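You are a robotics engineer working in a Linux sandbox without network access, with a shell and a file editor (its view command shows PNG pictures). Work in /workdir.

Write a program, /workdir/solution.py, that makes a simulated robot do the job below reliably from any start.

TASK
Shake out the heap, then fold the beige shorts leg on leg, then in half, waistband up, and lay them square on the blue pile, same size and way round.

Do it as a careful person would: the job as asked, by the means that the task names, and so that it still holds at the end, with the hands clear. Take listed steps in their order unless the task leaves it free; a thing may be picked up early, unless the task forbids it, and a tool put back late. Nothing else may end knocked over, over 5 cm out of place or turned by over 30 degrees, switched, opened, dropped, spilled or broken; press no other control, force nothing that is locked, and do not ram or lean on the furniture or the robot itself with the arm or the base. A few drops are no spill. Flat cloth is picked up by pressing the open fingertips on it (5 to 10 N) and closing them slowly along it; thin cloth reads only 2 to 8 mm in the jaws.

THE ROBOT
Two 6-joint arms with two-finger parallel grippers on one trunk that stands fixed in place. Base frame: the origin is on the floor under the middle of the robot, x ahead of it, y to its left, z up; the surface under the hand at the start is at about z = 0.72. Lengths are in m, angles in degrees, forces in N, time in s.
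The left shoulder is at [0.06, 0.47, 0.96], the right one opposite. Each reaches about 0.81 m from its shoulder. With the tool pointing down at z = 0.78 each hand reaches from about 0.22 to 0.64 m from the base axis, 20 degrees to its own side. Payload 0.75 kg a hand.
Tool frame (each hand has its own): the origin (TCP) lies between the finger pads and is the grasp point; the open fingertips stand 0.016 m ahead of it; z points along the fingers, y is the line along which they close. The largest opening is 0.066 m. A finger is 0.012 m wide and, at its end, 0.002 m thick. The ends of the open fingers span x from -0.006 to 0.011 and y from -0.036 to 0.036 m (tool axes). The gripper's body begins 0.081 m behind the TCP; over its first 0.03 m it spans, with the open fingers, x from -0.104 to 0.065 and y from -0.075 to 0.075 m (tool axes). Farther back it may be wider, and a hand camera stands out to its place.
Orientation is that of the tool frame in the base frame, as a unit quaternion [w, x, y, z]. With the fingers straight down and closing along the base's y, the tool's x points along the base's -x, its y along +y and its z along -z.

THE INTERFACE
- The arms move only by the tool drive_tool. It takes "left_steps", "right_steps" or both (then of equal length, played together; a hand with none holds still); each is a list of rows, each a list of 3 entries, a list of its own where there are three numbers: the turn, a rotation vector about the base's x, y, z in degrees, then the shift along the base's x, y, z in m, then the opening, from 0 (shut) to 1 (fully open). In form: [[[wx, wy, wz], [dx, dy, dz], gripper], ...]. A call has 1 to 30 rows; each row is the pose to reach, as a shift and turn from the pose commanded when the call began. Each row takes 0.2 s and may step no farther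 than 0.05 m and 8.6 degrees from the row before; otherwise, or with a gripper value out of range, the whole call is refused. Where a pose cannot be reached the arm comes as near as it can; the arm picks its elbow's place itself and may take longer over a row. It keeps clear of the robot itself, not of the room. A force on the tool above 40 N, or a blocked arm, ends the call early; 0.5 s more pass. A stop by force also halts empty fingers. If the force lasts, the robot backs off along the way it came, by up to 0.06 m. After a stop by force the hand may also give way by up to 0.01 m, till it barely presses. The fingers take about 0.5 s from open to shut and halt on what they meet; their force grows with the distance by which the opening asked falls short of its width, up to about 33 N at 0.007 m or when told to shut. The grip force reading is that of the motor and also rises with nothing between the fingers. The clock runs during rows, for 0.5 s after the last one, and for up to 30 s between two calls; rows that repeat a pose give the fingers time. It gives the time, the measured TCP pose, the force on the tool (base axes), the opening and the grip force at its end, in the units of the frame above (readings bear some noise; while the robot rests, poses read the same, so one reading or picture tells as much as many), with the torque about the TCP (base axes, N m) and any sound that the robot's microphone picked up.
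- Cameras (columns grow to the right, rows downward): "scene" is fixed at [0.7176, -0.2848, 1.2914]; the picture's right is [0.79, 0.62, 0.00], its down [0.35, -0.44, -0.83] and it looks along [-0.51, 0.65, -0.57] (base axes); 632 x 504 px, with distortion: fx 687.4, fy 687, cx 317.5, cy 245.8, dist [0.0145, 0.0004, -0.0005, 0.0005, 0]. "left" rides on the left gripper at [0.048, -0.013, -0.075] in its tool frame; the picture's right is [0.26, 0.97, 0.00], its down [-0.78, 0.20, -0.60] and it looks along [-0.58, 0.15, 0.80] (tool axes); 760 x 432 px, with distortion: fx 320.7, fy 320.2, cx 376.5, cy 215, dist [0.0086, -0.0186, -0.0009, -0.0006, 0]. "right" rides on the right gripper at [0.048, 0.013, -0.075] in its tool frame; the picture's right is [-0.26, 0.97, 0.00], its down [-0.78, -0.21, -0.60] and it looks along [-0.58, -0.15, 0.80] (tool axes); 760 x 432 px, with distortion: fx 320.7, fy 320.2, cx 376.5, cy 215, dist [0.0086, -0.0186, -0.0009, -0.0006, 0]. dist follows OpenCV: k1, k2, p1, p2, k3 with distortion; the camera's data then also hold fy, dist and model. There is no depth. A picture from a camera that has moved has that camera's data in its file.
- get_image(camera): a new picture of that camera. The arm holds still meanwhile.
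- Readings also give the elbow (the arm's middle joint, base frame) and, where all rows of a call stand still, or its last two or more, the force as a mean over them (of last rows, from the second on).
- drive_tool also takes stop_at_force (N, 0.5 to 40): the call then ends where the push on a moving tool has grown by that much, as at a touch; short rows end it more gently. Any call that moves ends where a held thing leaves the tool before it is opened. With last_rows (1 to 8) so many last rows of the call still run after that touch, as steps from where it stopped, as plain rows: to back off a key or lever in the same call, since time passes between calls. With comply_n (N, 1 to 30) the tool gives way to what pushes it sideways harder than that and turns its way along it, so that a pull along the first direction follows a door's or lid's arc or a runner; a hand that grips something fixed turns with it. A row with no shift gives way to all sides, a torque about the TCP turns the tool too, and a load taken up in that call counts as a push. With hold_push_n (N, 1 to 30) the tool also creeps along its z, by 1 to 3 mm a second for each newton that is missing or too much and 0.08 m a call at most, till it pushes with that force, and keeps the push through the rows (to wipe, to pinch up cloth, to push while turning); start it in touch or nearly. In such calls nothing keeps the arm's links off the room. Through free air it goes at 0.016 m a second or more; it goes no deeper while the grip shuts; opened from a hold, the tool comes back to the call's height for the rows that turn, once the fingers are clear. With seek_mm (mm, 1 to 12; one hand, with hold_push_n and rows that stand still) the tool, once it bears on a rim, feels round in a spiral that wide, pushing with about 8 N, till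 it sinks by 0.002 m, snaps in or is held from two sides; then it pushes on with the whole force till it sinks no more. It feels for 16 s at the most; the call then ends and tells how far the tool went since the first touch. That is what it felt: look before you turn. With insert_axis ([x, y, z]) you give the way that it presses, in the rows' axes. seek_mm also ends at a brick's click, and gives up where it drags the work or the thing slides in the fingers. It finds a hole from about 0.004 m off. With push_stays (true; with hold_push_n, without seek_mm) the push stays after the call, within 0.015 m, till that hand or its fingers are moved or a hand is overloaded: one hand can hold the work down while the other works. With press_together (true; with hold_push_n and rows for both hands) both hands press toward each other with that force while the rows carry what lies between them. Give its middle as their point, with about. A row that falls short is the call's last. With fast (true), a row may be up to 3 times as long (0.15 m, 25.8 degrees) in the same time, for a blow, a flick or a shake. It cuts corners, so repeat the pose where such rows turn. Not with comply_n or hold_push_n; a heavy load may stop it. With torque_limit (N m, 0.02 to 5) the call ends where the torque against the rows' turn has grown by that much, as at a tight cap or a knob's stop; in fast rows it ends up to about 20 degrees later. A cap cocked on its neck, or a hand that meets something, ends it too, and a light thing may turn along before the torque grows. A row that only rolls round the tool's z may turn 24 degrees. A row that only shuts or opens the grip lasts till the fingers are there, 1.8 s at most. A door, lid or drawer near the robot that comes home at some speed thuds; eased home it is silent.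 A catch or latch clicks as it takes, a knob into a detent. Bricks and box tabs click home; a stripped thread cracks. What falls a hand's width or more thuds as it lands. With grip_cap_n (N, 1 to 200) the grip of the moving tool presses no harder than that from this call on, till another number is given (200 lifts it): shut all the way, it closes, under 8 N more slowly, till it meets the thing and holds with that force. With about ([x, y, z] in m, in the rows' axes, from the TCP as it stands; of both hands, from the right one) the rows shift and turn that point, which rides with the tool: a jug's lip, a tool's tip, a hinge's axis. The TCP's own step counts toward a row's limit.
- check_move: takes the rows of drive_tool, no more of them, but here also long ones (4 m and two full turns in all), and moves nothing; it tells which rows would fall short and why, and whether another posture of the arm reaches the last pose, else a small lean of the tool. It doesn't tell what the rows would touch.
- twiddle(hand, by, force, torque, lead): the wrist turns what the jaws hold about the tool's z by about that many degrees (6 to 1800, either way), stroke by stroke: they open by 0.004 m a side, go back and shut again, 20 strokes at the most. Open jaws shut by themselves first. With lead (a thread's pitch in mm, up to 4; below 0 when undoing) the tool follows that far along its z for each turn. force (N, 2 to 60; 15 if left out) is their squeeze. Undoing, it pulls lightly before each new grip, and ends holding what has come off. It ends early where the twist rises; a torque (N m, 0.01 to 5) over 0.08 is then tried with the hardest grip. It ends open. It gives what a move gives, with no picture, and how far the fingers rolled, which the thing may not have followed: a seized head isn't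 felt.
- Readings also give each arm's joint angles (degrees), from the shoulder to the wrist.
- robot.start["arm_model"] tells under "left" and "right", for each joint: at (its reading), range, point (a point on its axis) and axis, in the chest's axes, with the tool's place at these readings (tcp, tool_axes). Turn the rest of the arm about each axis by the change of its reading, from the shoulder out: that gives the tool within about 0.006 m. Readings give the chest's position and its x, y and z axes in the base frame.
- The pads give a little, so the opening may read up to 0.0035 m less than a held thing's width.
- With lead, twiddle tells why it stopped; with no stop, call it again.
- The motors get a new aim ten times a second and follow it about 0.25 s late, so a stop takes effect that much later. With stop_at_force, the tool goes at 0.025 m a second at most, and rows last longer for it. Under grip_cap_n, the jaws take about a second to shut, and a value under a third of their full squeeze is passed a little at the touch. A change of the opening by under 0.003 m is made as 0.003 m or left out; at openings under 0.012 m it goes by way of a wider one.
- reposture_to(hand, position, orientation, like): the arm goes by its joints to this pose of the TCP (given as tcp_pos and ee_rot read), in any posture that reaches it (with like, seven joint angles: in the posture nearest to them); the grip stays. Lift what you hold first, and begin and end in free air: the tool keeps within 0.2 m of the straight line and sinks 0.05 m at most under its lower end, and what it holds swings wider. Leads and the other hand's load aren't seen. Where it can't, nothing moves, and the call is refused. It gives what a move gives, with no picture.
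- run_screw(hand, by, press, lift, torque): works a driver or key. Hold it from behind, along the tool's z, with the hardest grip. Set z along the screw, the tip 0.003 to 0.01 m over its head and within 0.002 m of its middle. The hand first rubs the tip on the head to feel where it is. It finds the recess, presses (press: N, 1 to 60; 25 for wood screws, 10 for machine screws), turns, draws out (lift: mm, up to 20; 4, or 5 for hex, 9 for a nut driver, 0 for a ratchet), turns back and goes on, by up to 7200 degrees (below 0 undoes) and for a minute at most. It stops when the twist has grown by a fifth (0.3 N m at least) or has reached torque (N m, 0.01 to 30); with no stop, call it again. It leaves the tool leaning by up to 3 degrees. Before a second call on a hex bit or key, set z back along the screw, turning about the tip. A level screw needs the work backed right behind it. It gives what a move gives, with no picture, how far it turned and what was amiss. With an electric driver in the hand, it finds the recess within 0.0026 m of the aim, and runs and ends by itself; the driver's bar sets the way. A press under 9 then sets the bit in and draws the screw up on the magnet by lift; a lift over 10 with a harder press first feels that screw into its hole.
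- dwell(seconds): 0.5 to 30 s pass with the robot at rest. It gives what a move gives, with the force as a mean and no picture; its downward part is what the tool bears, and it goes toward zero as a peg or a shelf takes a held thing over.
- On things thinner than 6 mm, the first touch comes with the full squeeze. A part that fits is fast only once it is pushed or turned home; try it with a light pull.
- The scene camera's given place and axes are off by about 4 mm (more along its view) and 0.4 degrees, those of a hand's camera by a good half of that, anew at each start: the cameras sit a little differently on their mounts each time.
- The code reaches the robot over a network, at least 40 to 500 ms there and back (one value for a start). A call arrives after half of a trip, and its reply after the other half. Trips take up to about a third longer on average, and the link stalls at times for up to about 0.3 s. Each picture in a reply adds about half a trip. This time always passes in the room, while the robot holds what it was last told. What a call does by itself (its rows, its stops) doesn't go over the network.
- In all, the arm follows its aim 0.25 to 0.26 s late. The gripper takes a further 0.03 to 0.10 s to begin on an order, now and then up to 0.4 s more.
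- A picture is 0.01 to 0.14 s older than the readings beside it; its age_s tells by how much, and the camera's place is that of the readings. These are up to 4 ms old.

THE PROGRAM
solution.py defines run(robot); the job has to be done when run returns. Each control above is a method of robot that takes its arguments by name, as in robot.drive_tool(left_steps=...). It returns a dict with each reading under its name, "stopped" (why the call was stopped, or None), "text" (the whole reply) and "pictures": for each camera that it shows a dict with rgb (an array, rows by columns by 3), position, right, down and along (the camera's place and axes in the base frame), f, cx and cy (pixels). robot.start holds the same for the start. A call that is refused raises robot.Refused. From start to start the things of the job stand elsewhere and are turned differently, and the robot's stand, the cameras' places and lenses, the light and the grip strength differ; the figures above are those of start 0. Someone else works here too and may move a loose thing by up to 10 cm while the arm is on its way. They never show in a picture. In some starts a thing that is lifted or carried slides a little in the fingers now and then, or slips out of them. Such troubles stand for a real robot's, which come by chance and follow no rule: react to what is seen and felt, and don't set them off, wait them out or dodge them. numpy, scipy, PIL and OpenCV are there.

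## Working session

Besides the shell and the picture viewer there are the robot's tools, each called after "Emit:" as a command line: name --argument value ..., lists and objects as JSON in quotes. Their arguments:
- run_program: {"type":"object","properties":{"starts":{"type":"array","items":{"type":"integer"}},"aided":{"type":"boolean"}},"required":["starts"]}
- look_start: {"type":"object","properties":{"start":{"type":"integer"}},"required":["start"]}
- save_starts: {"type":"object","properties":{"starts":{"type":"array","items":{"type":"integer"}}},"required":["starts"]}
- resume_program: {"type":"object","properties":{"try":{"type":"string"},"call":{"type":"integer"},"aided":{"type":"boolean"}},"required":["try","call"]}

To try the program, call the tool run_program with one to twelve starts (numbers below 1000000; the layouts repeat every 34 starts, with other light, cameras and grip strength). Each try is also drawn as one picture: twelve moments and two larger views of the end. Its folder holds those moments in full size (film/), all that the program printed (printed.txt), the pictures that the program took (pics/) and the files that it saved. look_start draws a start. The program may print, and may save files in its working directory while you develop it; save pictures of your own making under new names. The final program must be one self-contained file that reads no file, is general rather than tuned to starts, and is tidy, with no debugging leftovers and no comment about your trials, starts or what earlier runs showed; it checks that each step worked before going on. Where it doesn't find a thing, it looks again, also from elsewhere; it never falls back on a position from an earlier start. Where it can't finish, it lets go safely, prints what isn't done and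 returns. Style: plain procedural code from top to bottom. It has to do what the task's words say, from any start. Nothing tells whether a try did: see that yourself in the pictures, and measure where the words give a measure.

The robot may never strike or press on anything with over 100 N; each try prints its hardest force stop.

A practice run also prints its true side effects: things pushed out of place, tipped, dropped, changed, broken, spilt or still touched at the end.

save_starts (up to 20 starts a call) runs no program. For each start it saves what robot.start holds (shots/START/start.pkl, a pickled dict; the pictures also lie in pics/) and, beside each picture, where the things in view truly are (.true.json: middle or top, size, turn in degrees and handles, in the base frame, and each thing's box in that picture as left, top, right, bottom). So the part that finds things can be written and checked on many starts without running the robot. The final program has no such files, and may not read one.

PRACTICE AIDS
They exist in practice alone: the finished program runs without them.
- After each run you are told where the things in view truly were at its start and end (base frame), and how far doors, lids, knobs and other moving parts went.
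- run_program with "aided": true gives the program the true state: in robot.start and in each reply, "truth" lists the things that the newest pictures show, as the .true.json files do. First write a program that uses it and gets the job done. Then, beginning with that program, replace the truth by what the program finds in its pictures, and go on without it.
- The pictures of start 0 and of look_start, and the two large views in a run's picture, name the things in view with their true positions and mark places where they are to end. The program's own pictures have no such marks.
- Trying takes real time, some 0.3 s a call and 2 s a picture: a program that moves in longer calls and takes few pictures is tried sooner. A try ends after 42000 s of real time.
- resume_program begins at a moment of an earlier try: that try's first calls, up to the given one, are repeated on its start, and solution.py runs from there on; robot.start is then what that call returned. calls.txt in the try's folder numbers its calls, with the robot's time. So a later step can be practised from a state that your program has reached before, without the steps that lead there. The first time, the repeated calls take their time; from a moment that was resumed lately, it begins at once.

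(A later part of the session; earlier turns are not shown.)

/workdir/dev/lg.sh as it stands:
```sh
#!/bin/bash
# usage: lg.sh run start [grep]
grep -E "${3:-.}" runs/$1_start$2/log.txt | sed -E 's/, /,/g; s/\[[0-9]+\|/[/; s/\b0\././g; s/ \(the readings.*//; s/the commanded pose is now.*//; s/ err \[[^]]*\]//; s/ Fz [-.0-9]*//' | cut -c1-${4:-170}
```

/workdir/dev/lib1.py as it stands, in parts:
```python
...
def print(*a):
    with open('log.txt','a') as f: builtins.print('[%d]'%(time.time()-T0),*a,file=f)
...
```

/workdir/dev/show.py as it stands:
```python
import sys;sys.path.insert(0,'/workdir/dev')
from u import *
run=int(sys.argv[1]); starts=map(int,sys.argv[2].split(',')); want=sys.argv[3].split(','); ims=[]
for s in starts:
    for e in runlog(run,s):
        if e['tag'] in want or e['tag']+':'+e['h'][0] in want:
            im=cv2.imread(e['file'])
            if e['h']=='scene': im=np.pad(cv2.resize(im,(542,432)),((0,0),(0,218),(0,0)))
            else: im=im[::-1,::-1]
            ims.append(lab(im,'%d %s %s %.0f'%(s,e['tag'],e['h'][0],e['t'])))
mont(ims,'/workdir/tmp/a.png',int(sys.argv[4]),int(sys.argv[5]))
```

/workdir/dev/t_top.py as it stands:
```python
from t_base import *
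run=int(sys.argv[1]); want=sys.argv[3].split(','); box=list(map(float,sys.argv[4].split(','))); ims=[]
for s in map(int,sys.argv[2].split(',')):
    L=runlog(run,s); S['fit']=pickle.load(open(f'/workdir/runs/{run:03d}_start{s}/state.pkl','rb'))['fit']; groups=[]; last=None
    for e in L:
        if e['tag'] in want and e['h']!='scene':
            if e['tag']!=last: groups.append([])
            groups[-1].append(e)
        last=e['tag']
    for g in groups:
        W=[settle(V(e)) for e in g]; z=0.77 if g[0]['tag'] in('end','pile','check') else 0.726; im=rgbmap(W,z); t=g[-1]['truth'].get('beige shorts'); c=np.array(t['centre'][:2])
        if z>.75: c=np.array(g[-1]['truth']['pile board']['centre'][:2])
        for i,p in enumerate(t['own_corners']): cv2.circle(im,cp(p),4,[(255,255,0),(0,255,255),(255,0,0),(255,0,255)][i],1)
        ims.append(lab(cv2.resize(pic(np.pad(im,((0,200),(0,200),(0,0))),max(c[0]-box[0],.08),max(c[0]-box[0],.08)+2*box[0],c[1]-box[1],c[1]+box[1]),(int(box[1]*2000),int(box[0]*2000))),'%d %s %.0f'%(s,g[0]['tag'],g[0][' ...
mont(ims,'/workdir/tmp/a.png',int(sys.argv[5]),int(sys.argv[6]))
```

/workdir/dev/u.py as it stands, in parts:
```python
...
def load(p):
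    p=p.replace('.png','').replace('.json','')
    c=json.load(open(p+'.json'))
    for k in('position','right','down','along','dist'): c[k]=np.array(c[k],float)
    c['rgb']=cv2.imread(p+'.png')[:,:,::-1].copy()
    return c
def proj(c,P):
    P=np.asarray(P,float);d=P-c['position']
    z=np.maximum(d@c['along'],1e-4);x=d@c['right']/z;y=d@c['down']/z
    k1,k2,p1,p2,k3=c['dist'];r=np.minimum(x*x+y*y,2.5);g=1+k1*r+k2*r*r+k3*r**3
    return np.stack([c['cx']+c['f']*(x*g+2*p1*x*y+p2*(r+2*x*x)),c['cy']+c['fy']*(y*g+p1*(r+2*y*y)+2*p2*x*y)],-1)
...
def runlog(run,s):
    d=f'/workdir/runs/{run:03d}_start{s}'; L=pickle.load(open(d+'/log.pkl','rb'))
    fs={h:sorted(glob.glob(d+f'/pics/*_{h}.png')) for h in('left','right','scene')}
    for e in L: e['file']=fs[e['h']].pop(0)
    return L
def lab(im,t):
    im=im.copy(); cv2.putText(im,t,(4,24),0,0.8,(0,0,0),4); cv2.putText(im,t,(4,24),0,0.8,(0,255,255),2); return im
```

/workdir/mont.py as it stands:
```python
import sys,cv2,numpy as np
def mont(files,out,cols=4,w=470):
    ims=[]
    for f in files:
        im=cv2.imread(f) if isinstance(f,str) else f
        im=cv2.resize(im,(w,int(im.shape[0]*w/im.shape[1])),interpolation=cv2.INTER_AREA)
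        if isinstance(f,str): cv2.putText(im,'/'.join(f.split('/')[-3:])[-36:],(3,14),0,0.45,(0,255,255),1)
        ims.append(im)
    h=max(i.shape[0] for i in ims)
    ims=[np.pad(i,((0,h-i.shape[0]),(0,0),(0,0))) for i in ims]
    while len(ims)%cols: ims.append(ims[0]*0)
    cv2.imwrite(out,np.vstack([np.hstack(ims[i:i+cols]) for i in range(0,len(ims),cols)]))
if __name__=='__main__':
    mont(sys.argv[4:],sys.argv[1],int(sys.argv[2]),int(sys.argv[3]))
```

View /workdir/tmp/a.png

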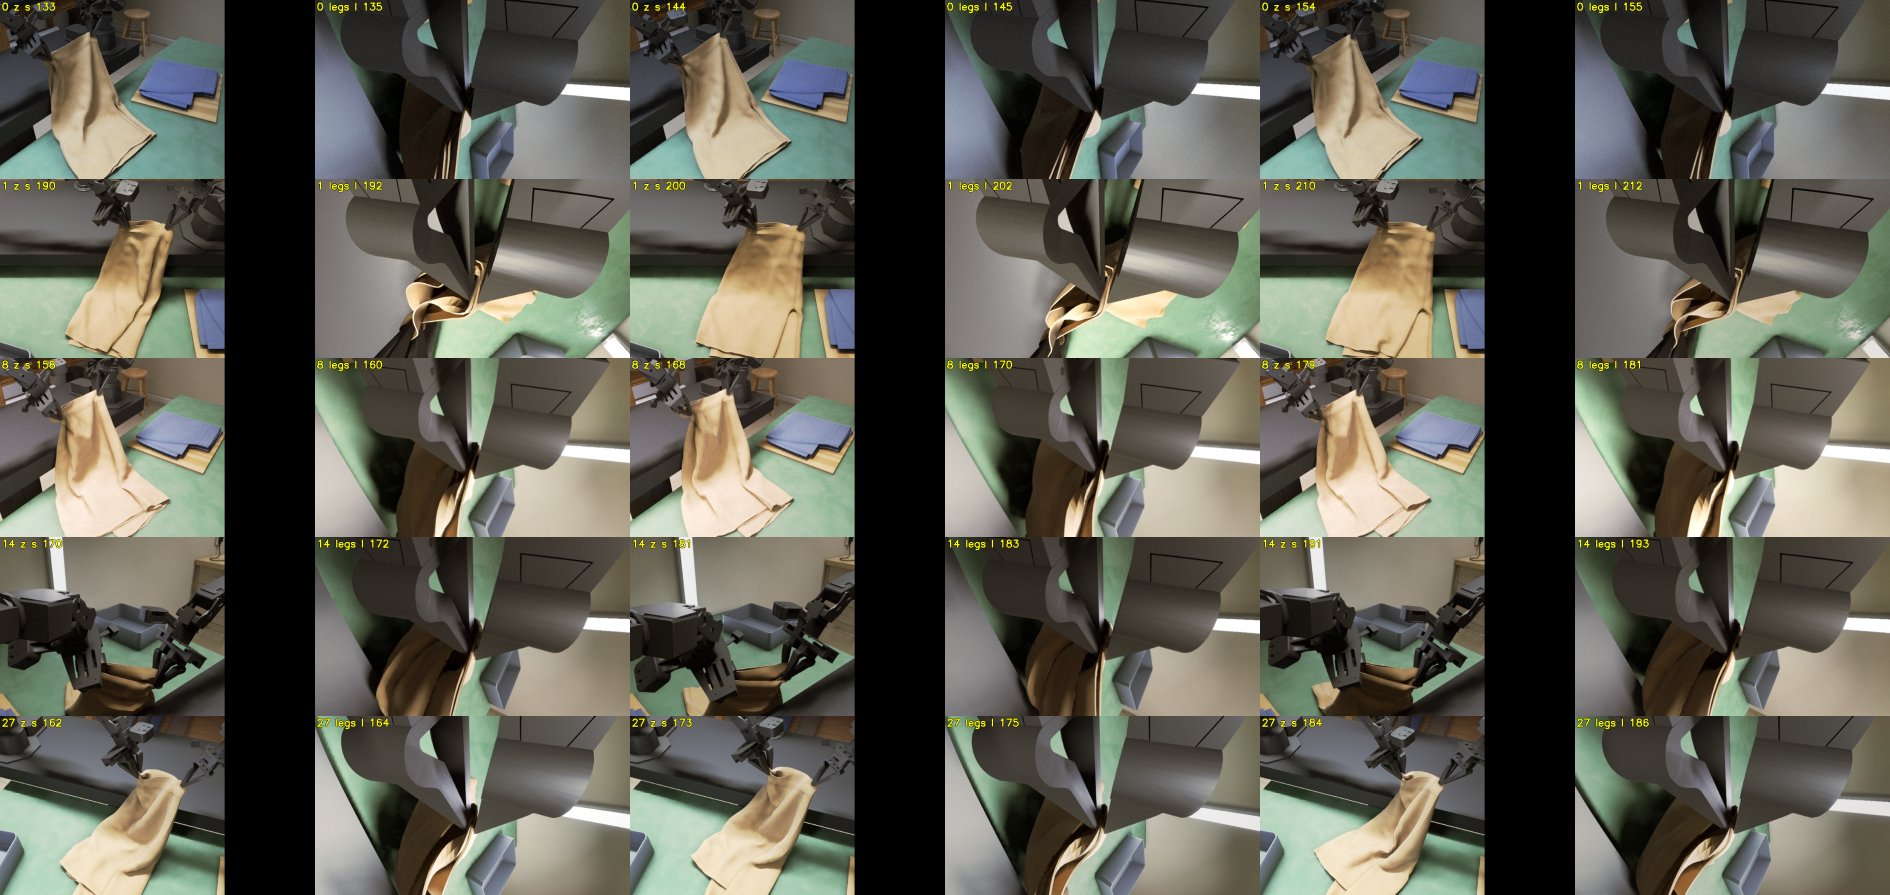

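```bash
cd /workdir; for s in 6 12 10 21 3 5 17; do echo == $s; dev/lg.sh 019 $s "WRONG|STOP|no tool|\] flat|\] hang|corner \*|lift|shake|track" 130 | awk '{ if ($2=="lift"||$2=="shake") printf "%s %s %s w%s | ", $1,$2,substr($3,1,1),$(NF-2); else if ($2=="track") printf "trk%s %s | ",$3,$4; else print }'; echo; done
```

```text
== 6
[26.5]    corner * [.309,.15] 93 round 1.6 runs [.054,.05] span .0
trk[.0,.0] .965 | [41.1] lift l w2.5 | [47.1] shake l w2.6 | [47.1] hang W2az -96 H1 -48 H2 83
[57.4]    corner * [.351,.076] 109 round 3.9 runs [.068,.05] span .293
trk[.0,.0] .98 | [71.5] lift r w4.6 | [79.5] shake l w2.5 | [79.5] shake r w4.6 | [89.8] flat [.26,.334] [.284,-.005] .34 .804
trk[.0,-2.0] .984 | trk[2.0,2.0] .987 | [103.8] lift l w5.5 | [103.8] lift r w2.3 | [110.8] shake l w5.3 | [110.8] shake r w2.3 | [121.4] flat [.27,.391] [.283,-.002] .393 .722
trk[.0,.0] .966 | trk[4.0,2.0] .985 | [136.6] lift l w9.5 | [136.6] lift r w3.5 | [143.6] shake l w9.0 | [143.6] shake r w3.2 | [153.9] flat [.271,.411] [.252,.019] .393 .785

== 12
[17.2]    corner * [.555,.069] 90 round 2.8 runs [.076,.04] span .0
[17.2]    corner * [.541,-.082] 122 round 6.7 runs [.04,.058] span .0
trk[-2.0,-2.0] .927 | [27.4] lift l w3.0 | [33.6] shake l w3.0 | [33.6] hang W2az 145 H1 -67 H2 119
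[42.4]    corner * [.322,.064] 110 round 7.5 runs [.168,.032] span .314
trk[2.0,-2.0] .987 | [52.8] lift r w4.1 | [58.7] shake l w3.0 | [58.7] shake r w4.1 | [67.3] flat [.297,.255] [.285,-.069] .324 .894
trk[.0,24.0] .933 | trk[.0,.0] .98 | [72.8] STOPPED stopped in row 5 (left hand): the force on the tool passed its limit at 48 N
[78.6] lift l w5.1 | [78.6] lift r w4.9 | [83.9] shake l w5.1 | [83.9] shake r w4.3 | [92.6] flat [.283,.256] [.284,-.087] .343 .905
trk[.0,24.0] .895 | trk[.0,.0] .977 | [98.1] STOPPED stopped in row 5 (left hand): the force on the tool passed its limit at 44 N
[103.9] lift l w3.8 | [103.9] lift r w5.7 | [109.1] shake l w3.8 | [109.1] shake r w5.7 | [117.7] flat [.292,.255] [.284,-.081] .336 .924
trk[.0,24.0] .893 | trk[-2.0,.0] .972 | [123.2] STOPPED stopped in row 5 (left hand): the force on the tool passed its limit at 40 N
[129.4] lift l w4.3 | [129.4] lift r w4.6 | [134.6] shake l w4.3 | [134.6] shake r w4.3 | [143.3] flat [.289,.255] [.272,-.081] .336 .926
trk[2.0,24.0] .933 | trk[-2.0,.0] .982 | [148.8] STOPPED stopped in row 5 (left hand): the force on the tool passed its limit at 42 N
[154.6] lift l w4.9 | [154.6] lift r w4.6 | 
== 10
[18.8]    corner * [.356,.003] 99 round 2.1 runs [.058,.056] span .0
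[18.8]    corner * [.368,.164] 114 round 5.5 runs [.04,.112] span .0
trk[.0,.0] .969 | [29.7] lift l w2.6 | [35.1] shake l w2.9 | [35.1] hang W2az 135 H1 -126 H2 39
[43.9]    corner * [.317,-.007] 95 round 2.5 runs [.202,.068] span .334
trk[2.0,-2.0] .982 | [50.0] STOPPED stopped in row 6 (right hand): the force on the tool passed its limit at 40 N
[57.0] lift r w3.5 | [63.0] shake l w2.9 | [63.0] shake r w3.5 | [72.1] flat [.293,.288] [.278,-.056] .345 .907
trk[2.0,-2.0] .836 | trk[.0,.0] .979 | [83.3] STOPPED stopped in row 5 (right hand): the held thing left the tool; 
[84.3] lift l w2.0 | [84.3] lift r w.0 | [91.6] VISION WRONG [.752,.107]
[94.9] VISION WRONG [.763,-.134]
[98.1] VISION WRONG [.766,.204]
[101.2] VISION WRONG [.747,.106]

== 21
[24.0]    corner * [.508,.224] 90 round 2.1 runs [.082,.046] span .0
[24.0]    corner * [.489,.066] 127 round 6.1 runs [.038,.064] span .0
trk[-4.0,.0] .958 | [36.3] lift l w2.9 | [43.0] shake l w2.9 | [43.0] hang W2az -45 H1 -65 H2 119
[64.8] shake l w2.9 | [64.8] hang W2az 5 H1 -135 H2 146
[86.2] shake l w2.9 | [86.2] hang W2az -70 H1 -45 H2 121

== 3
[18.9]    corner * [.564,.019] 89 round 3.0 runs [.074,.042] span .0
[18.9]    corner * [.544,-.138] 126 round 6.3 runs [.042,.082] span .0
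trk[-2.0,-6.0] .943 | [28.8] lift l w7.0 | [35.1] shake l w3.2 | [35.1] hang W2az 157 H1 -79 H2 145
[54.0] shake l w3.2 | [54.0] hang W2az -143 H1 -38 H2 -86
[74.0] shake l w3.2 | [74.0] hang W2az -145 H1 -13 H2 -161
[102.3]    corner * [.398,.127] 112 round 5.9 runs [.034,.084] span .0
[102.3] VISION WRONG [.421,.188]
trk[-4.0,-16.0] .985 | [112.9] lift l w4.8 | [118.6] shake l w4.8 | [118.6] hang W2az -15 H1 123 H2 116
[138.0] shake l w4.5 | [138.0] hang W2az -68 H1 83 H2 -17
[146.8]    corner * [.503,.221] 119 round 6.0 runs [.064,.048] span .225
[148.2]    corner * [.501,.221] 126 round 6.2 runs [.11,.072] span .226
[157.7] shake l w4.8 | [157.7] hang W2az -16 H1 88 H2 91
[166.6]    corner * [.523,.203] 114 round 3.0 runs [.06,.036] span .199
[168.0]    corner * [.519,.204] 124 round 6.2 runs [.058,.078] span .202

== 5
[18.4]    corner * [.556,.016] 97 round 2.8 runs [.074,.044] span .0
[18.4]    corner * [.54,-.136] 117 round 5.6 runs [.036,.082] span .0
trk[-4.0,2.0] .932 | [28.1] lift l w3.2 | [34.6] shake l w2.9 | [34.6] hang W2az -106 H1 6 H2 86
[53.3] shake l w2.9 | [53.3] hang W2az 9 H1 57 H2 168
[72.1] shake l w2.9 | [72.1] hang W2az -37 H1 25 H2 63
[100.1]    corner * [.421,.149] 108 round 3.9 runs [.058,.04] span .0
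trk[.0,-10.0] .861 | [111.0] lift l w4.0 | [116.3] shake l w3.2 | [116.3] hang W2az -25 H1 52 H2 109
[135.5] shake l w3.2 | [135.5] hang W2az -13 H1 30 H2 101
[154.6] shake l w3.4 | [154.6] hang W2az 8 H1 57 H2 130

== 17
[19.3]    corner * [.355,-.097] 97 round 1.8 runs [.058,.058] span .0
[19.3]    corner * [.37,.06] 119 round 5.9 runs [.044,.072] span .0
trk[.0,-2.0] .985 | [35.1] lift l w2.7 | [40.3] shake l w2.7 | [40.3] hang W2az -142 H1 -14 H2 -167
[59.6] shake l w2.7 | [59.6] hang W2az -138 H1 -18 H2 -123
[79.5] shake l w2.7 | [79.5] hang W2az 144 H1 -109 H2 134
```

```bash
cd /workdir/dev; python3 t_top.py 19 0,1,6,8,12,14,10,3,5,27 flat 0.32,0.38 7 270
```

```text
(no output)
```

View /workdir/tmp/a.png

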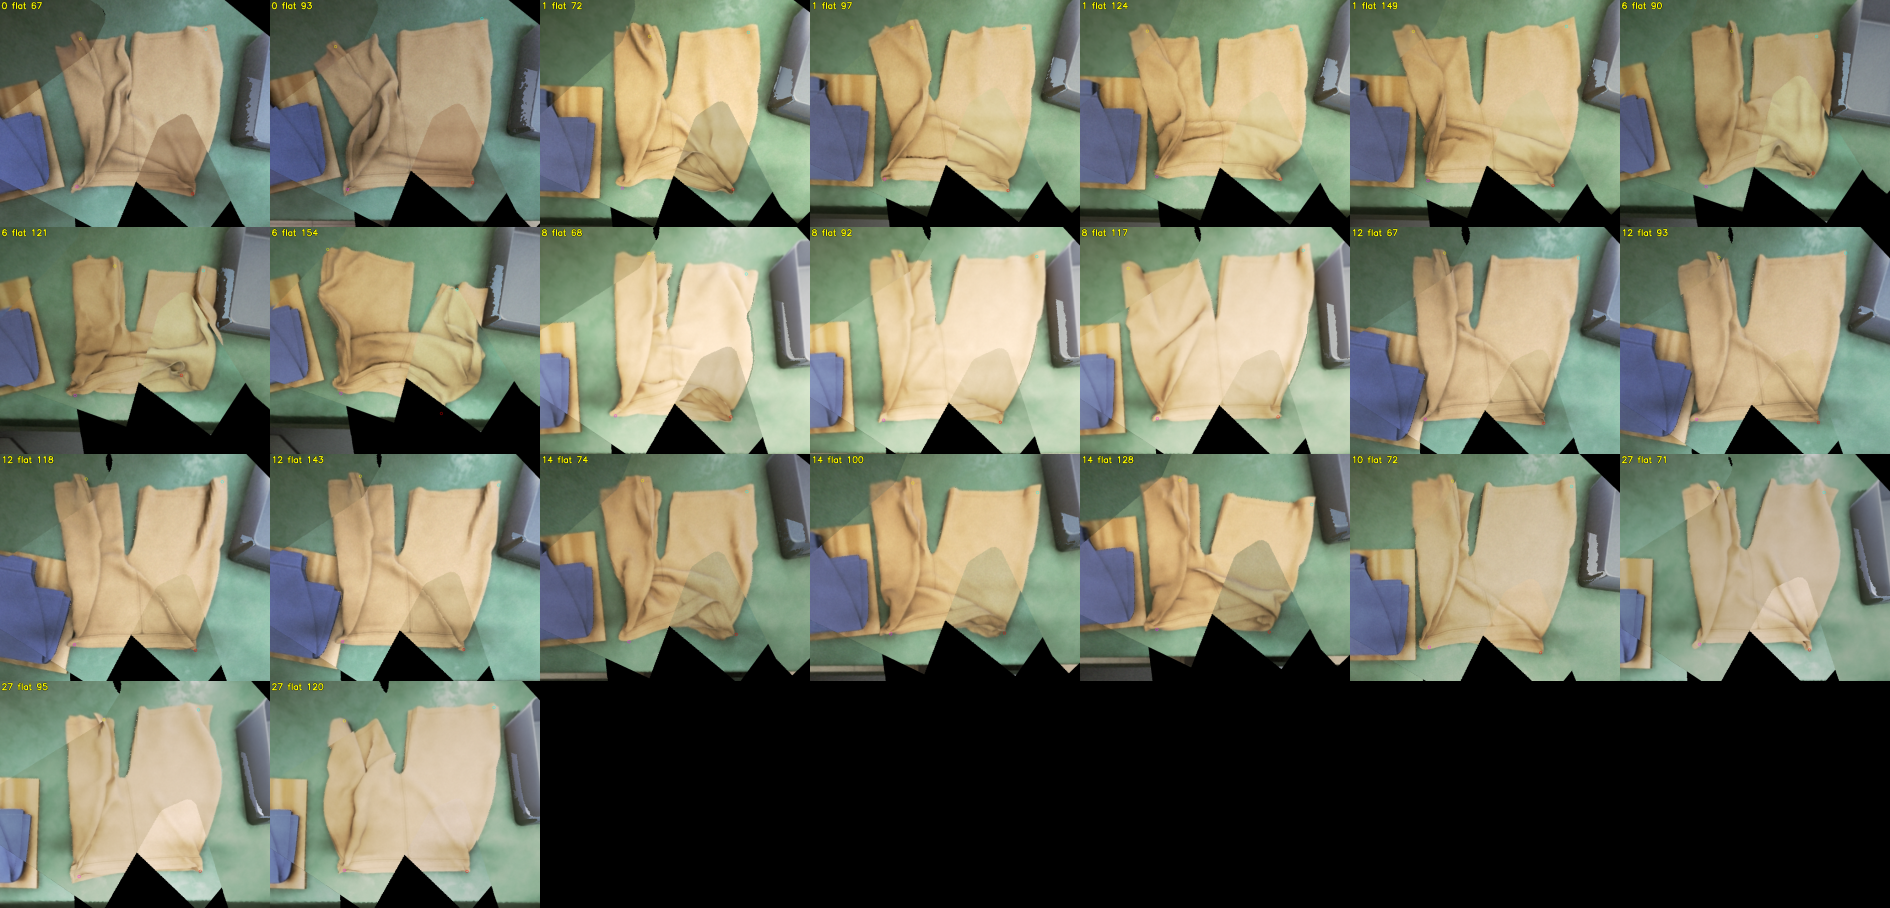

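```bash
cd /workdir; python3 - <<'E'
import sys;sys.path.insert(0,'dev')
from u import *
for run in (19,18,17):
  for s in (0,1,6,8,12,14,10,21,3,5,17,27):
    L=runlog(run,s)
    for i,e in enumerate(L):
        if e['tag']=='spread' and i+2<len(L) and L[i+2]['tag']=='flat':
            c=np.array(e['truth']['beige shorts']['own_corners']); t=L[i+2]['truth']['beige shorts']; f=np.array(t['own_corners']); r=e['reply']
            I=lambda v:np.round(100*v).astype(int).tolist()
            print(run,s,int(e['t']),'hands',I(np.array(r['left_tcp_pos'])-r['right_tcp_pos']),'W',I(c[3]-c[2]),'H1',I(c[0]-c[3]),'H2',I(c[1]-c[2]),'| flat',I(f[0]-f[3])[:2],I(f[1]-f[2])[:2],t['lies_open'])
E
python3 dev/show.py 19 0,8,12,27 spread 7 270
```

```text
19 0 58 hands [-1, 34, 0] W [1, 33, -1] H1 [11, -4, -40] H2 [-5, -1, -47] | flat [42, -1] [46, -4] 0.7
19 0 83 hands [0, 34, 0] W [-1, 35, 1] H1 [9, -5, -38] H2 [0, -1, -46] | flat [40, 3] [46, -3] 0.73
19 1 62 hands [4, 32, -2] W [2, 31, -1] H1 [7, -9, -41] H2 [-3, -4, -43] | flat [43, -8] [44, -4] 0.65
19 1 87 hands [4, 32, -1] W [3, 34, 0] H1 [7, -10, -39] H2 [4, -1, -44] | flat [43, -8] [46, -4] 0.69
19 1 115 hands [4, 32, -1] W [2, 33, 3] H1 [8, -8, -41] H2 [2, -5, -40] | flat [41, 3] [42, -3] 0.67
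19 1 140 hands [4, 32, -1] W [3, 34, 3] H1 [9, -4, -41] H2 [0, 1, -42] | flat [42, 4] [45, -4] 0.73
19 6 79 hands [4, 32, 0] W [3, 32, -1] H1 [7, -10, -41] H2 [-6, -2, -43] | flat [44, -7] [38, -1] 0.58
19 6 110 hands [4, 33, 0] W [-2, 31, 1] H1 [6, -12, -38] H2 [-3, -2, -37] | flat [37, -11] [30, -6] 0.53
19 6 143 hands [4, 34, 0] W [-4, 30, 2] H1 [9, -4, -42] H2 [-6, 0, -32] | flat [41, 4] [35, -4] 0.6
19 8 59 hands [0, 34, -1] W [0, 34, -1] H1 [6, -8, -41] H2 [-2, -1, -44] | flat [46, -9] [40, -4] 0.66
19 8 83 hands [1, 34, 0] W [1, 35, -2] H1 [6, -8, -42] H2 [-2, -4, -46] | flat [46, -5] [47, -10] 0.77
19 8 108 hands [1, 35, 0] W [0, 35, 0] H1 [5, 4, -41] H2 [3, 0, -46] | flat [42, 8] [47, -7] 0.83
19 12 58 hands [-1, 34, 0] W [1, 34, -2] H1 [7, -7, -40] H2 [-2, -2, -46] | flat [47, -6] [47, -10] 0.73
19 12 83 hands [0, 34, 1] W [1, 34, 2] H1 [4, -8, -41] H2 [-1, -3, -46] | flat [46, -6] [48, -8] 0.74
19 12 109 hands [0, 34, 1] W [0, 34, 2] H1 [5, -7, -42] H2 [3, 5, -44] | flat [47, -3] [48, -8] 0.76
19 12 134 hands [1, 34, 0] W [1, 35, 1] H1 [6, -8, -42] H2 [3, 4, -44] | flat [47, -5] [46, -10] 0.76
19 14 64 hands [2, 31, 0] W [2, 30, -1] H1 [10, -4, -42] H2 [2, -3, -44] | flat [45, -4] [40, -3] 0.63
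19 14 90 hands [1, 32, 0] W [3, 31, -1] H1 [5, -8, -40] H2 [2, -5, -46] | flat [42, -6] [40, -9] 0.66
19 14 118 hands [3, 32, 1] W [5, 32, -2] H1 [3, -10, -40] H2 [6, 3, -41] | flat [42, -6] [36, -12] 0.64
19 10 63 hands [0, 35, 0] W [1, 33, -3] H1 [9, -9, -43] H2 [1, -9, -47] | flat [47, -6] [47, -9] 0.74
19 27 61 hands [-1, 34, 0] W [1, 34, -1] H1 [6, -6, -40] H2 [-2, 0, -45] | flat [44, -5] [44, -4] 0.66
19 27 86 hands [0, 34, 0] W [1, 34, -1] H1 [6, -7, -39] H2 [-5, -1, -47] | flat [44, -7] [45, 0] 0.71
19 27 111 hands [0, 36, 1] W [1, 35, 1] H1 [7, -2, -41] H2 [5, -3, -46] | flat [42, 0] [46, -8] 0.78
18 0 76 hands [0, 32, 0] W [1, 31, 1] H1 [-1, 10, -46] H2 [-9, 2, -46] | flat [39, 6] [35, -2] 0.73
18 1 86 hands [1, 32, 0] W [0, 31, 1] H1 [-5, -22, -37] H2 [6, -5, -34] | flat [28, -26] [34, -6] 0.45
18 1 113 hands [0, 33, 0] W [0, 37, 3] H1 [0, -22, -38] H2 [1, -4, -34] | flat [25, -25] [26, -7] 0.44
18 1 139 hands [0, 34, -1] W [0, 37, 1] H1 [3, 3, -45] H2 [8, -1, -46] | flat [45, 9] [45, -6] 0.88
18 14 62 hands [-1, 33, 2] W [0, 33, 1] H1 [-1, 5, -46] H2 [-4, 0, -47] | flat [31, 4] [31, -5] 0.72
18 10 63 hands [-1, 32, 2] W [1, 28, 2] H1 [5, 6, -47] H2 [-5, -3, -45] | flat [46, 12] [33, -2] 0.8
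18 3 61 hands [1, 34, 0] W [1, 33, -2] H1 [-1, 7, -45] H2 [-2, -6, -48] | flat [43, 6] [35, -2] 0.81
17 0 73 hands [-3, 20, 9] W [-6, 18, 6] H1 [1, 2, -43] H2 [-5, 9, -37] | flat [-7, -3] [-8, 3] 0.22
17 1 57 hands [0, 33, 0] W [1, 30, 1] H1 [3, 9, -46] H2 [0, -7, -45] | flat [35, 6] [23, -8] 0.63
17 6 99 hands [-3, 21, 9] W [-5, 19, 9] H1 [7, 8, -44] H2 [-10, 11, -35] | flat [-3, -2] [-7, 2] 0.25
17 8 58 hands [0, 33, 0] W [2, 31, 0] H1 [-1, 10, -46] H2 [3, -1, -45] | flat [25, 12] [27, 2] 0.6
17 12 78 hands [-4, 20, 8] W [-6, 18, 7] H1 [-2, 4, -44] H2 [-9, 8, -37] | flat [-7, 12] [-11, 7] 0.26
17 21 79 hands [-1, 31, 1] W [-1, 28, -2] H1 [0, 3, -46] H2 [-3, -6, -46] | flat [20, 8] [27, -3] 0.56
17 21 110 hands [0, 33, 2] W [2, 29, 3] H1 [2, 8, -47] H2 [4, -6, -43] | flat [22, 8] [27, -5] 0.61
17 3 61 hands [1, 28, 6] W [3, 25, 5] H1 [3, 4, -45] H2 [-8, 6, -43] | flat [-16, 1] [-31, 1] 0.46
17 5 59 hands [-1, 21, 9] W [-5, 19, 8] H1 [8, 7, -41] H2 [-12, 14, -35] | flat [-1, 15] [-17, 14] 0.24
17 17 61 hands [0, 32, -1] W [0, 30, 1] H1 [2, 8, -46] H2 [-6, 2, -47] | flat [21, 5] [15, 3] 0.5
17 17 88 hands [0, 33, 0] W [0, 32, 1] H1 [5, 3, -47] H2 [-3, -5, -47] | flat [29, 1] [20, -5] 0.58
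```

View /workdir/tmp/a.png

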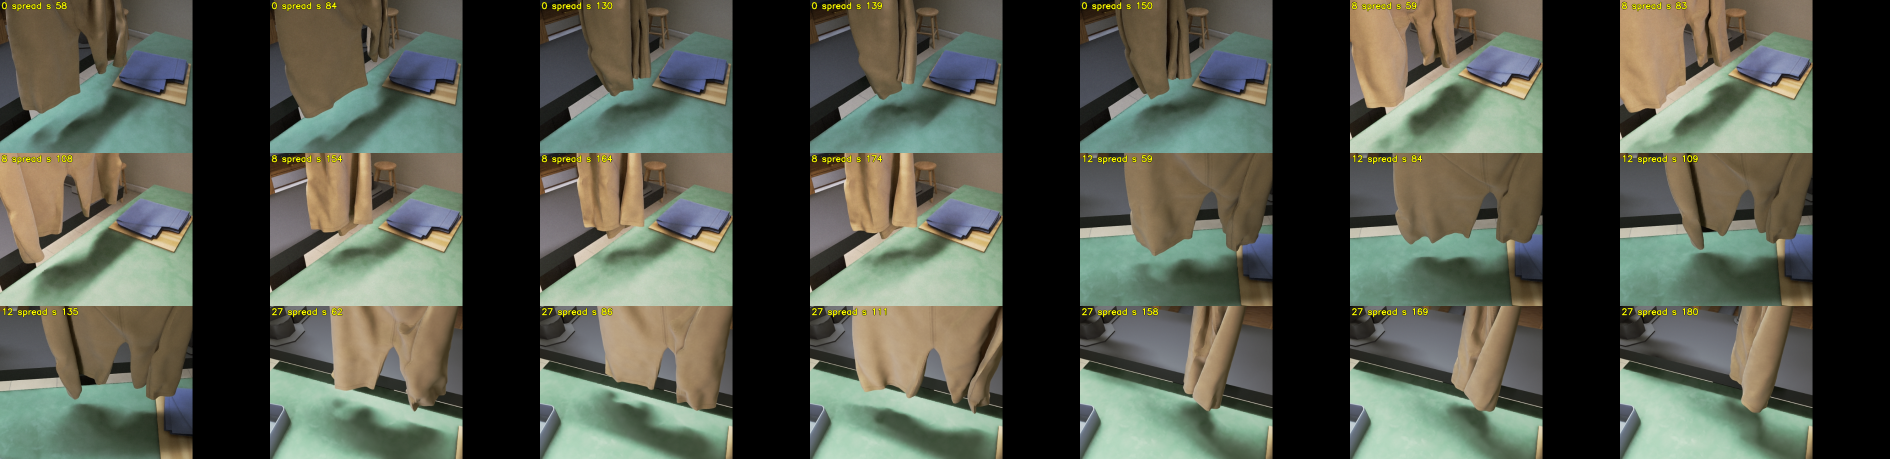

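```bash
cd /workdir; python3 - <<'E'
import sys;sys.path.insert(0,'dev')
from u import *
for run in (19,18,17):
  for s in (0,1,6,8,12,14,10,21,3,5,17,27):
    L=runlog(run,s); o=[]; last=None
    for i,e in enumerate(L):
        if e['tag'] in('hang','fan','spread') and e['tag']!=last and 'beige shorts' in e['truth']:
            c=np.array(e['truth']['beige shorts']['own_corners'])
            o.append('%s %d/%d'%(e['tag'][0],100*np.linalg.norm(c[0]-c[3]),100*np.linalg.norm(c[1]-c[2])))
        last=e['tag']
    print(run,s,' '.join(o[:8]))
E
sed -n '/^def dangle/,/^def carry_between/p;/^def take_second_corner/,/^def shake_out/p' dev/d_job_018.py
```

```text
19 0 h 43/37 f 18/23 s 41/47 s 39/46 s 45/45 s 46/45 s 46/45
19 1 h 45/40 f 22/44 s 42/43 s 41/44 s 42/40 s 42/41 s 46/48 s 46/48
19 6 h 45/39 f 18/34 s 42/43 s 40/36 s 42/32
19 8 h 46/43 f 20/40 s 42/44 s 43/46 s 41/46 s 43/47 s 43/47 s 43/47
19 12 h 45/33 f 27/23 s 41/46 s 42/46 s 42/43 s 42/44
19 14 h 44/40 f 18/41 s 42/43 s 41/46 s 40/41 s 43/41 s 44/41 s 45/43
19 10 h 44/35 f 20/45 s 44/47
19 21 h 46/41 f 26/41 h 47/40 f 28/38 h 45/42 f 21/40
19 3 h 45/31 f 28/18 h 46/33 f 27/15 h 44/31 f 27/19 h 43/32 f 36/29
19 5 h 45/40 f 29/38 h 47/39 f 32/35 h 46/36 f 28/41 h 45/37 f 23/41
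19 17 h 46/33 f 28/19 h 47/33 f 27/19 h 46/32 f 27/19
19 27 h 45/38 f 21/40 s 40/45 s 39/47 s 41/46 s 43/47 s 43/47 s 43/47
18 0 h 42/36 f 24/37 h 45/38 f 25/41 s 47/47
18 1 h 45/30 f 37/25 h 45/30 f 37/24 s 43/35 s 43/34 s 45/47
18 6 h 44/37 f 25/40 h 45/37 f 27/37 h 43/36 f 23/37
18 8 h 43/30 f 30/21 h 45/30 f 34/21 h 42/29 f 31/23
18 12 h 44/38 f 29/41 h 44/37 f 27/41 h 43/35 f 26/38
18 14 h 45/32 f 38/24 s 46/47
18 10 h 45/38 f 31/38 s 47/45
18 21 h 45/31 f 36/27 h 45/30 f 35/28 s 41/33
18 3 h 42/32 f 23/41 s 45/48
18 5 h 44/30 f 39/25 h 45/30 f 41/26 h 43/30 f 39/25
18 17 h 45/31 f 36/17 h 46/33 f 37/22 h 45/33 f 37/20
18 27 h 45/30 f 34/19 h 46/31 f 33/22 h 44/31 f 32/23
17 0 h 45/39 f 31/44 h 27/44 s 43/38 h 10/11 f 31/11 h 32/10 h 31/13
17 1 h 43/37 f 34/40 s 46/45
17 6 h 43/38 f 29/46 h 47/41 s 45/38
17 8 h 45/40 f 28/39 s 47/45
17 12 h 41/35 f 34/36 h 32/36 s 44/38
17 14 h 43/33 f 29/30 h 27/31 h 44/33 f 38/28
17 10 h 45/34 h 45/32 f 32/33 h 28/33
17 21 h 46/37 s 46/46 s 47/43
17 3 h 45/33 s 45/43 h 32/38 h 43/30 f 38/33 h 37/32
17 5 h 46/40 s 42/38 h 16/22 h 29/45 f 37/35 h 37/35
17 17 h 47/33 s 47/47 s 47/47
17 27 h 44/36 h 44/32 f 23/37 h 21/37
def dangle(xy, z, twist, step):
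    """Waypoint for the left hand while the shorts hang from it."""
    return way(*reach_pose('left', at(xy, z), azimuth('left', xy) + twist, 39), step=step, by_joints=True)


def shake(hands, times):
    move({h: [way(S[h][0] - 0.1 * k * UP, step=0.12) for _ in range(times) for k in (1, 0)] for h in hands}, hold=1)
    report('shake', hands)  # DEV
    return holds(hands)


def carry_between(span, stations):
def take_second_corner():
    """Shakes the shorts from the left hand, lays them out in a curve, and pinches the waistband's far corner."""
    goal = np.array([max(0.33, S['near'] + 0.14), np.clip(S['room'][0] + 0.08, 0.025, 0.06)])
    ahead, aside = towards(DRAG), towards(DRAG + VEER)
    base = goal + [0.09, -0.016]
    for twist in TWISTS:
        move({'left': [dangle(S['left'][0][:2], S['left'][0][2] + 0.1, inverse('left', *S['left'][:2])[0][5] * -1, 0.05),
                       dangle(base - 0.1 * ahead, 1.41, twist, 0.08)], 'right': [way(), rest_way('right')]})
        if not shake(['left'], 2):
            return False
        dev_hang()  # DEV
        move({'left': [dangle(base - 0.36 * ahead, 1.37, twist, 0.1), dangle(base - 0.39 * ahead, 1.26, twist, 0.08),
                       dangle(base - 0.09 * ahead, 1.09, twist, 0.07), dangle(base + 0.03 * ahead, 1.02, twist, 0.06),
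                       dangle(base + 0.03 * ahead + 0.1 * aside, 0.95, twist, 0.05),
                       dangle(base + 0.03 * ahead + 0.18 * aside, 0.87, twist, 0.04)]})
        held, views = fingertip('left'), []
        S['hints'], S['middle'] = [held[:2]], base - 0.1 * ahead
        if not holds(['left']):
            return False
        tag('fan')  # DEV
        for aim, height in ((goal - [0.01, 0.05], 0.4), (goal + [0.04, -0.12], 0.45)):
            views += look({'right': aim}, height)
            cloth, bare = find_cloth(views)
            if cloth is None:
                continue
            found = []
            for corner in find_corners(cloth, bare):
                span, to_hand = np.linalg.norm(at(corner['point'], TABLE) - held), unit(held[:2] - corner['point'])
                corner['edges'].sort(key=lambda edge: -edge @ to_hand)
                if 0.27 < span < 0.37 and corner['edges'][0] @ to_hand > 0.5:
                    found.append(corner)
            found = dev_corner(sorted(found, key=roundness), (2, 3), find_corners(cloth, bare), held)  # DEV
            if found:
                corner = min(found, key=roundness)
                waist, seam = corner['edges']
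                outward = unit(waist * (seam @ waist) - seam)
                if pinch({'right': edge_bite('right', corner['point'] + (INSET + corner['blunt']) * waist, outward,
                                             [heading(waist)], leeway=40)}, cloth):
                    S['facing'] = {'left': 270, 'right': 90}
                    return holds(HANDS)
                views = []
        tag('x')  # DEV
        move({'right': [rest_way('right')]})
    return False


def lay_flat():
    """Shakes the shorts by their waistband and flings them out; gives the waistband's ends and how open they lie."""
    x, y = max(0.31, S['near'] + 0.08), np.clip(S['room'][0] + 0.27, 0.04, 0.2)
    far = min(0.66, SHOULDER['right'][0] + np.sqrt(FARTHEST ** 2 - (y - WAIST_SPAN / 2 - SHOULDER['right'][1]) ** 2))
    if not (carry_between(WAIST_SPAN - 0.03, [([0.36, y, 1.0], 0, 0, 0.06, 21)])
            and carry_between(WAIST_SPAN, [([far - FLING, y, 1.29], 0, 0, 0.08, 42)]) and shake(HANDS, 3)):
        return None
    snap('scene', 'spread')  # DEV
    laid = carry_between(WAIST_SPAN, [([far, y, 1.2], 0, 0, SPEED, 66), ([far + 0.025, y, 1.1], 0, 0, 0.1, 60),
                                      ([far - 0.055, y, 0.97], 0, 0, 0.05, 48), ([0.42, y, 0.83], 0, 0, 0.048, 21),
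                                      ([x + 0.03, y, 0.77], 0, 0, 0.04, 0), ([x, y, TABLE + 0.012], 0, 0, 0.03, 0)])
    S['hints'], S['middle'] = [fingertip(h)[:2] + [-0.03, 0.018 * SIDE[h]] for h in HANDS], np.array([x + 0.1, y])
    if not laid:
        return None
    release(HANDS, np.array([-0.9, 0.0]))
    tag('flat')  # DEV
    cloth, bare = find_cloth(look({'left': [x + 0.12, y + 0.16], 'right': [x + 0.12, y - 0.16]}, 0.52))
    if cloth is None:
        return None
    left, right = S['hints'] = waist_ends(cloth, *S['hints'])
    across, down = unit(left - right), towards(heading(left - right) - 90)
    shape = [(0.0, 0.18), (0.2, 0.24), (0.4, 0.24), (0.4, -0.24), (0.2, -0.24), (0.0, -0.18)]
    covered = 1 - bare[polygon_mask([(left + right) / 2 + a * down + b * across for a, b in shape])].mean()
    note('flat', left, right, float(covered)); truth('flat')  # DEV
    return cloth, left, right, covered


def waist_bites(left, right):
    across = unit(left - right)
    return {h: edge_bite(h, end - SIDE[h] * across * INSET, towards(heading(across) + 90), [heading(-SIDE[h] * across)])
            for h, end in zip(HANDS, (left, right))}


def peek(lean_to):
    """Tips the left hand about its fingertips so that its camera looks down past what it holds."""
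    tip, tool = S['left'][0] + GRIP_DEPTH * S['left'][1].apply(UP), orient(lean_to + 180, 55, lean_to)
    move({'left': [way(tip - GRIP_DEPTH * tool.apply(UP), tool, rows=3)]}, hold=1)
    return picture('left')


def pinch_doubled(cloth, left, right, outward):
    """Both hands take the doubled waistband, whose ends lie about at left and right; gives their distance."""
    across = towards(heading(outward) + 90) * np.sign(towards(heading(outward) + 90) @ (left - right))
    bites, places = {}, []
    for h, end, inset, leans in (('left', left, INSET, range(20, 33, 4)), ('right', right, STACK_INSET, range(28, 46, 4))):
        end = edge_point(cloth, end - 0.03 * SIDE[h] * across, outward)
        end = edge_point(cloth, end - 0.02 * outward, SIDE[h] * across, 0.006)
        places.append(edge_point(cloth, end - inset * SIDE[h] * across, outward))
        bites[h] = edge_bite(h, places[-1], outward, [heading(across)], STACK_BITE, leeway=10, leans=leans)
    note('doubled', *places)  # DEV
    if not pinch(bites, cloth):
        return None
    span = np.linalg.norm(fingertip('left') - fingertip('right'))
    carry_between(span, [(at(np.mean(places, 0) - 0.1 * outward, 0.93), 0, 0, 0.05, 33)])
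    tag('stack')  # DEV
    kind = sample(top_view(peek(-90 - 20 * np.sign(outward[0])), TABLE), np.linspace(*places, 30) - 0.015 * outward)
    note('left behind', (kind == TAN).mean(), (kind == GREEN).mean())  # DEV
    if not dev_stack():  # DEV
        carry_between(span, [(at(np.mean(places, 0) - STACK_BITE * outward, TABLE + 0.025), heading(across) - 90, 0, 0.04, 33)])
        release(HANDS, outward, 0.006)
        return None
    return span


def put_down():
    """Lays whatever the hands still hold on the middle of the table, and lets go."""
    x, y = max(0.36, S['near'] + 0.17), np.clip(S['room'][0] + 0.2, 0.0, 0.12)
    if holds(HANDS):
        span = np.linalg.norm(fingertip('left') - fingertip('right'))
        carry_between(span, [([x + 0.1, y + 0.05, 1.1], 0, 0, 0.07, 45), ([x - 0.03, y + 0.05, TABLE + 0.03], 0, 0, 0.05, 33)])
    else:
        for h in HANDS:
            if holds([h]):
                tips = [x, y + 0.1 * SIDE[h], 1.15], [x, y - 0.1 * SIDE[h], 0.95], [x + 0.02, y + 0.05 * SIDE[h], TABLE + 0.06]
                move({h: [carry(h, tip, -90 * SIDE[h], 0.07) for tip in tips], OTHER[h]: [rest_way(OTHER[h])] * 3})
    held = [h for h in HANDS if holds([h])]
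    if held:
        S['hints'], S['middle'] = [fingertip(h)[:2] for h in held], np.array([x + 0.04, y + 0.05])
        release(held)


def shake_out():
```

```bash
cd /workdir; python3 - <<'E'
import sys;sys.path.insert(0,'dev')
from u import *
ims=[]
for s in (0,1,6,8,12,14,10,27,21,3,5,17):
    L=runlog(19,s); last=None; k=0
    for e in L:
        if e['tag']=='fan' and last!='fan' and k<(3 if s in(21,3,5,17) else 1):
            k+=1; c=load(e['file']); im=c['rgb'][:,:,::-1].copy(); t=e['truth']['beige shorts']
            for i,p in enumerate(t['own_corners']): cv2.circle(im,tuple(int(v) for v in proj(c,p)),7,[(0,255,255),(255,255,0),(0,0,255),(255,0,255)][i],2)
            print(s,np.round(100*np.array(t['own_corners']+[t['neck']])).astype(int).tolist())
            ims.append(lab(im[::-1,::-1][:,100:660],'%d %.0f'%(s,e['t'])))
        last=e['tag']
mont(ims,'tmp/a.png',5,378)
E
```

```text
0 [[48, 13, 72], [37, 28, 72], [32, 5, 75], [62, 8, 84], [47, 0, 77]]
1 [[45, 17, 72], [24, 46, 73], [33, 3, 73], [60, 7, 85], [46, 1, 73]]
6 [[53, 21, 72], [35, 42, 72], [35, 8, 73], [60, 9, 84], [46, 3, 74]]
8 [[54, 22, 72], [28, 44, 76], [38, 4, 72], [62, 8, 84], [48, 1, 73]]
12 [[47, 27, 73], [34, 30, 76], [33, 7, 74], [62, 6, 84], [48, -2, 75]]
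14 [[52, 18, 72], [26, 47, 74], [34, 5, 72], [59, 5, 84], [44, -1, 74]]
10 [[49, 18, 72], [24, 45, 72], [32, 0, 74], [59, 6, 84], [48, 0, 74]]
27 [[49, 19, 72], [32, 40, 76], [32, 0, 75], [62, 7, 84], [50, 0, 74]]
21 [[44, 23, 72], [29, 44, 72], [42, 4, 72], [61, 7, 84], [48, -2, 77]]
21 [[41, 24, 72], [30, 41, 72], [40, 5, 72], [61, 7, 84], [46, -2, 77]]
21 [[48, 18, 72], [33, 39, 72], [44, 0, 72], [61, 8, 84], [49, -2, 76]]
3 [[44, 29, 77], [31, 28, 72], [36, 10, 72], [61, 6, 83], [47, 5, 72]]
3 [[46, 26, 73], [32, 23, 72], [33, 7, 72], [61, 6, 83], [45, 2, 74]]
3 [[44, 27, 76], [38, 29, 76], [35, 10, 72], [61, 6, 83], [48, 4, 72]]
5 [[48, 31, 76], [19, 36, 72], [46, 9, 72], [62, 7, 84], [53, 3, 72]]
5 [[42, 31, 76], [21, 39, 72], [46, 14, 72], [62, 6, 84], [50, 3, 72]]
5 [[45, 30, 76], [16, 39, 73], [49, 13, 72], [62, 7, 84], [51, 1, 72]]
17 [[45, 28, 76], [35, 27, 76], [34, 8, 74], [62, 6, 84], [50, -1, 73]]
17 [[44, 26, 76], [35, 25, 76], [33, 6, 74], [62, 6, 84], [48, -3, 74]]
17 [[44, 26, 75], [34, 28, 76], [34, 8, 74], [62, 6, 84], [49, -1, 74]]
```

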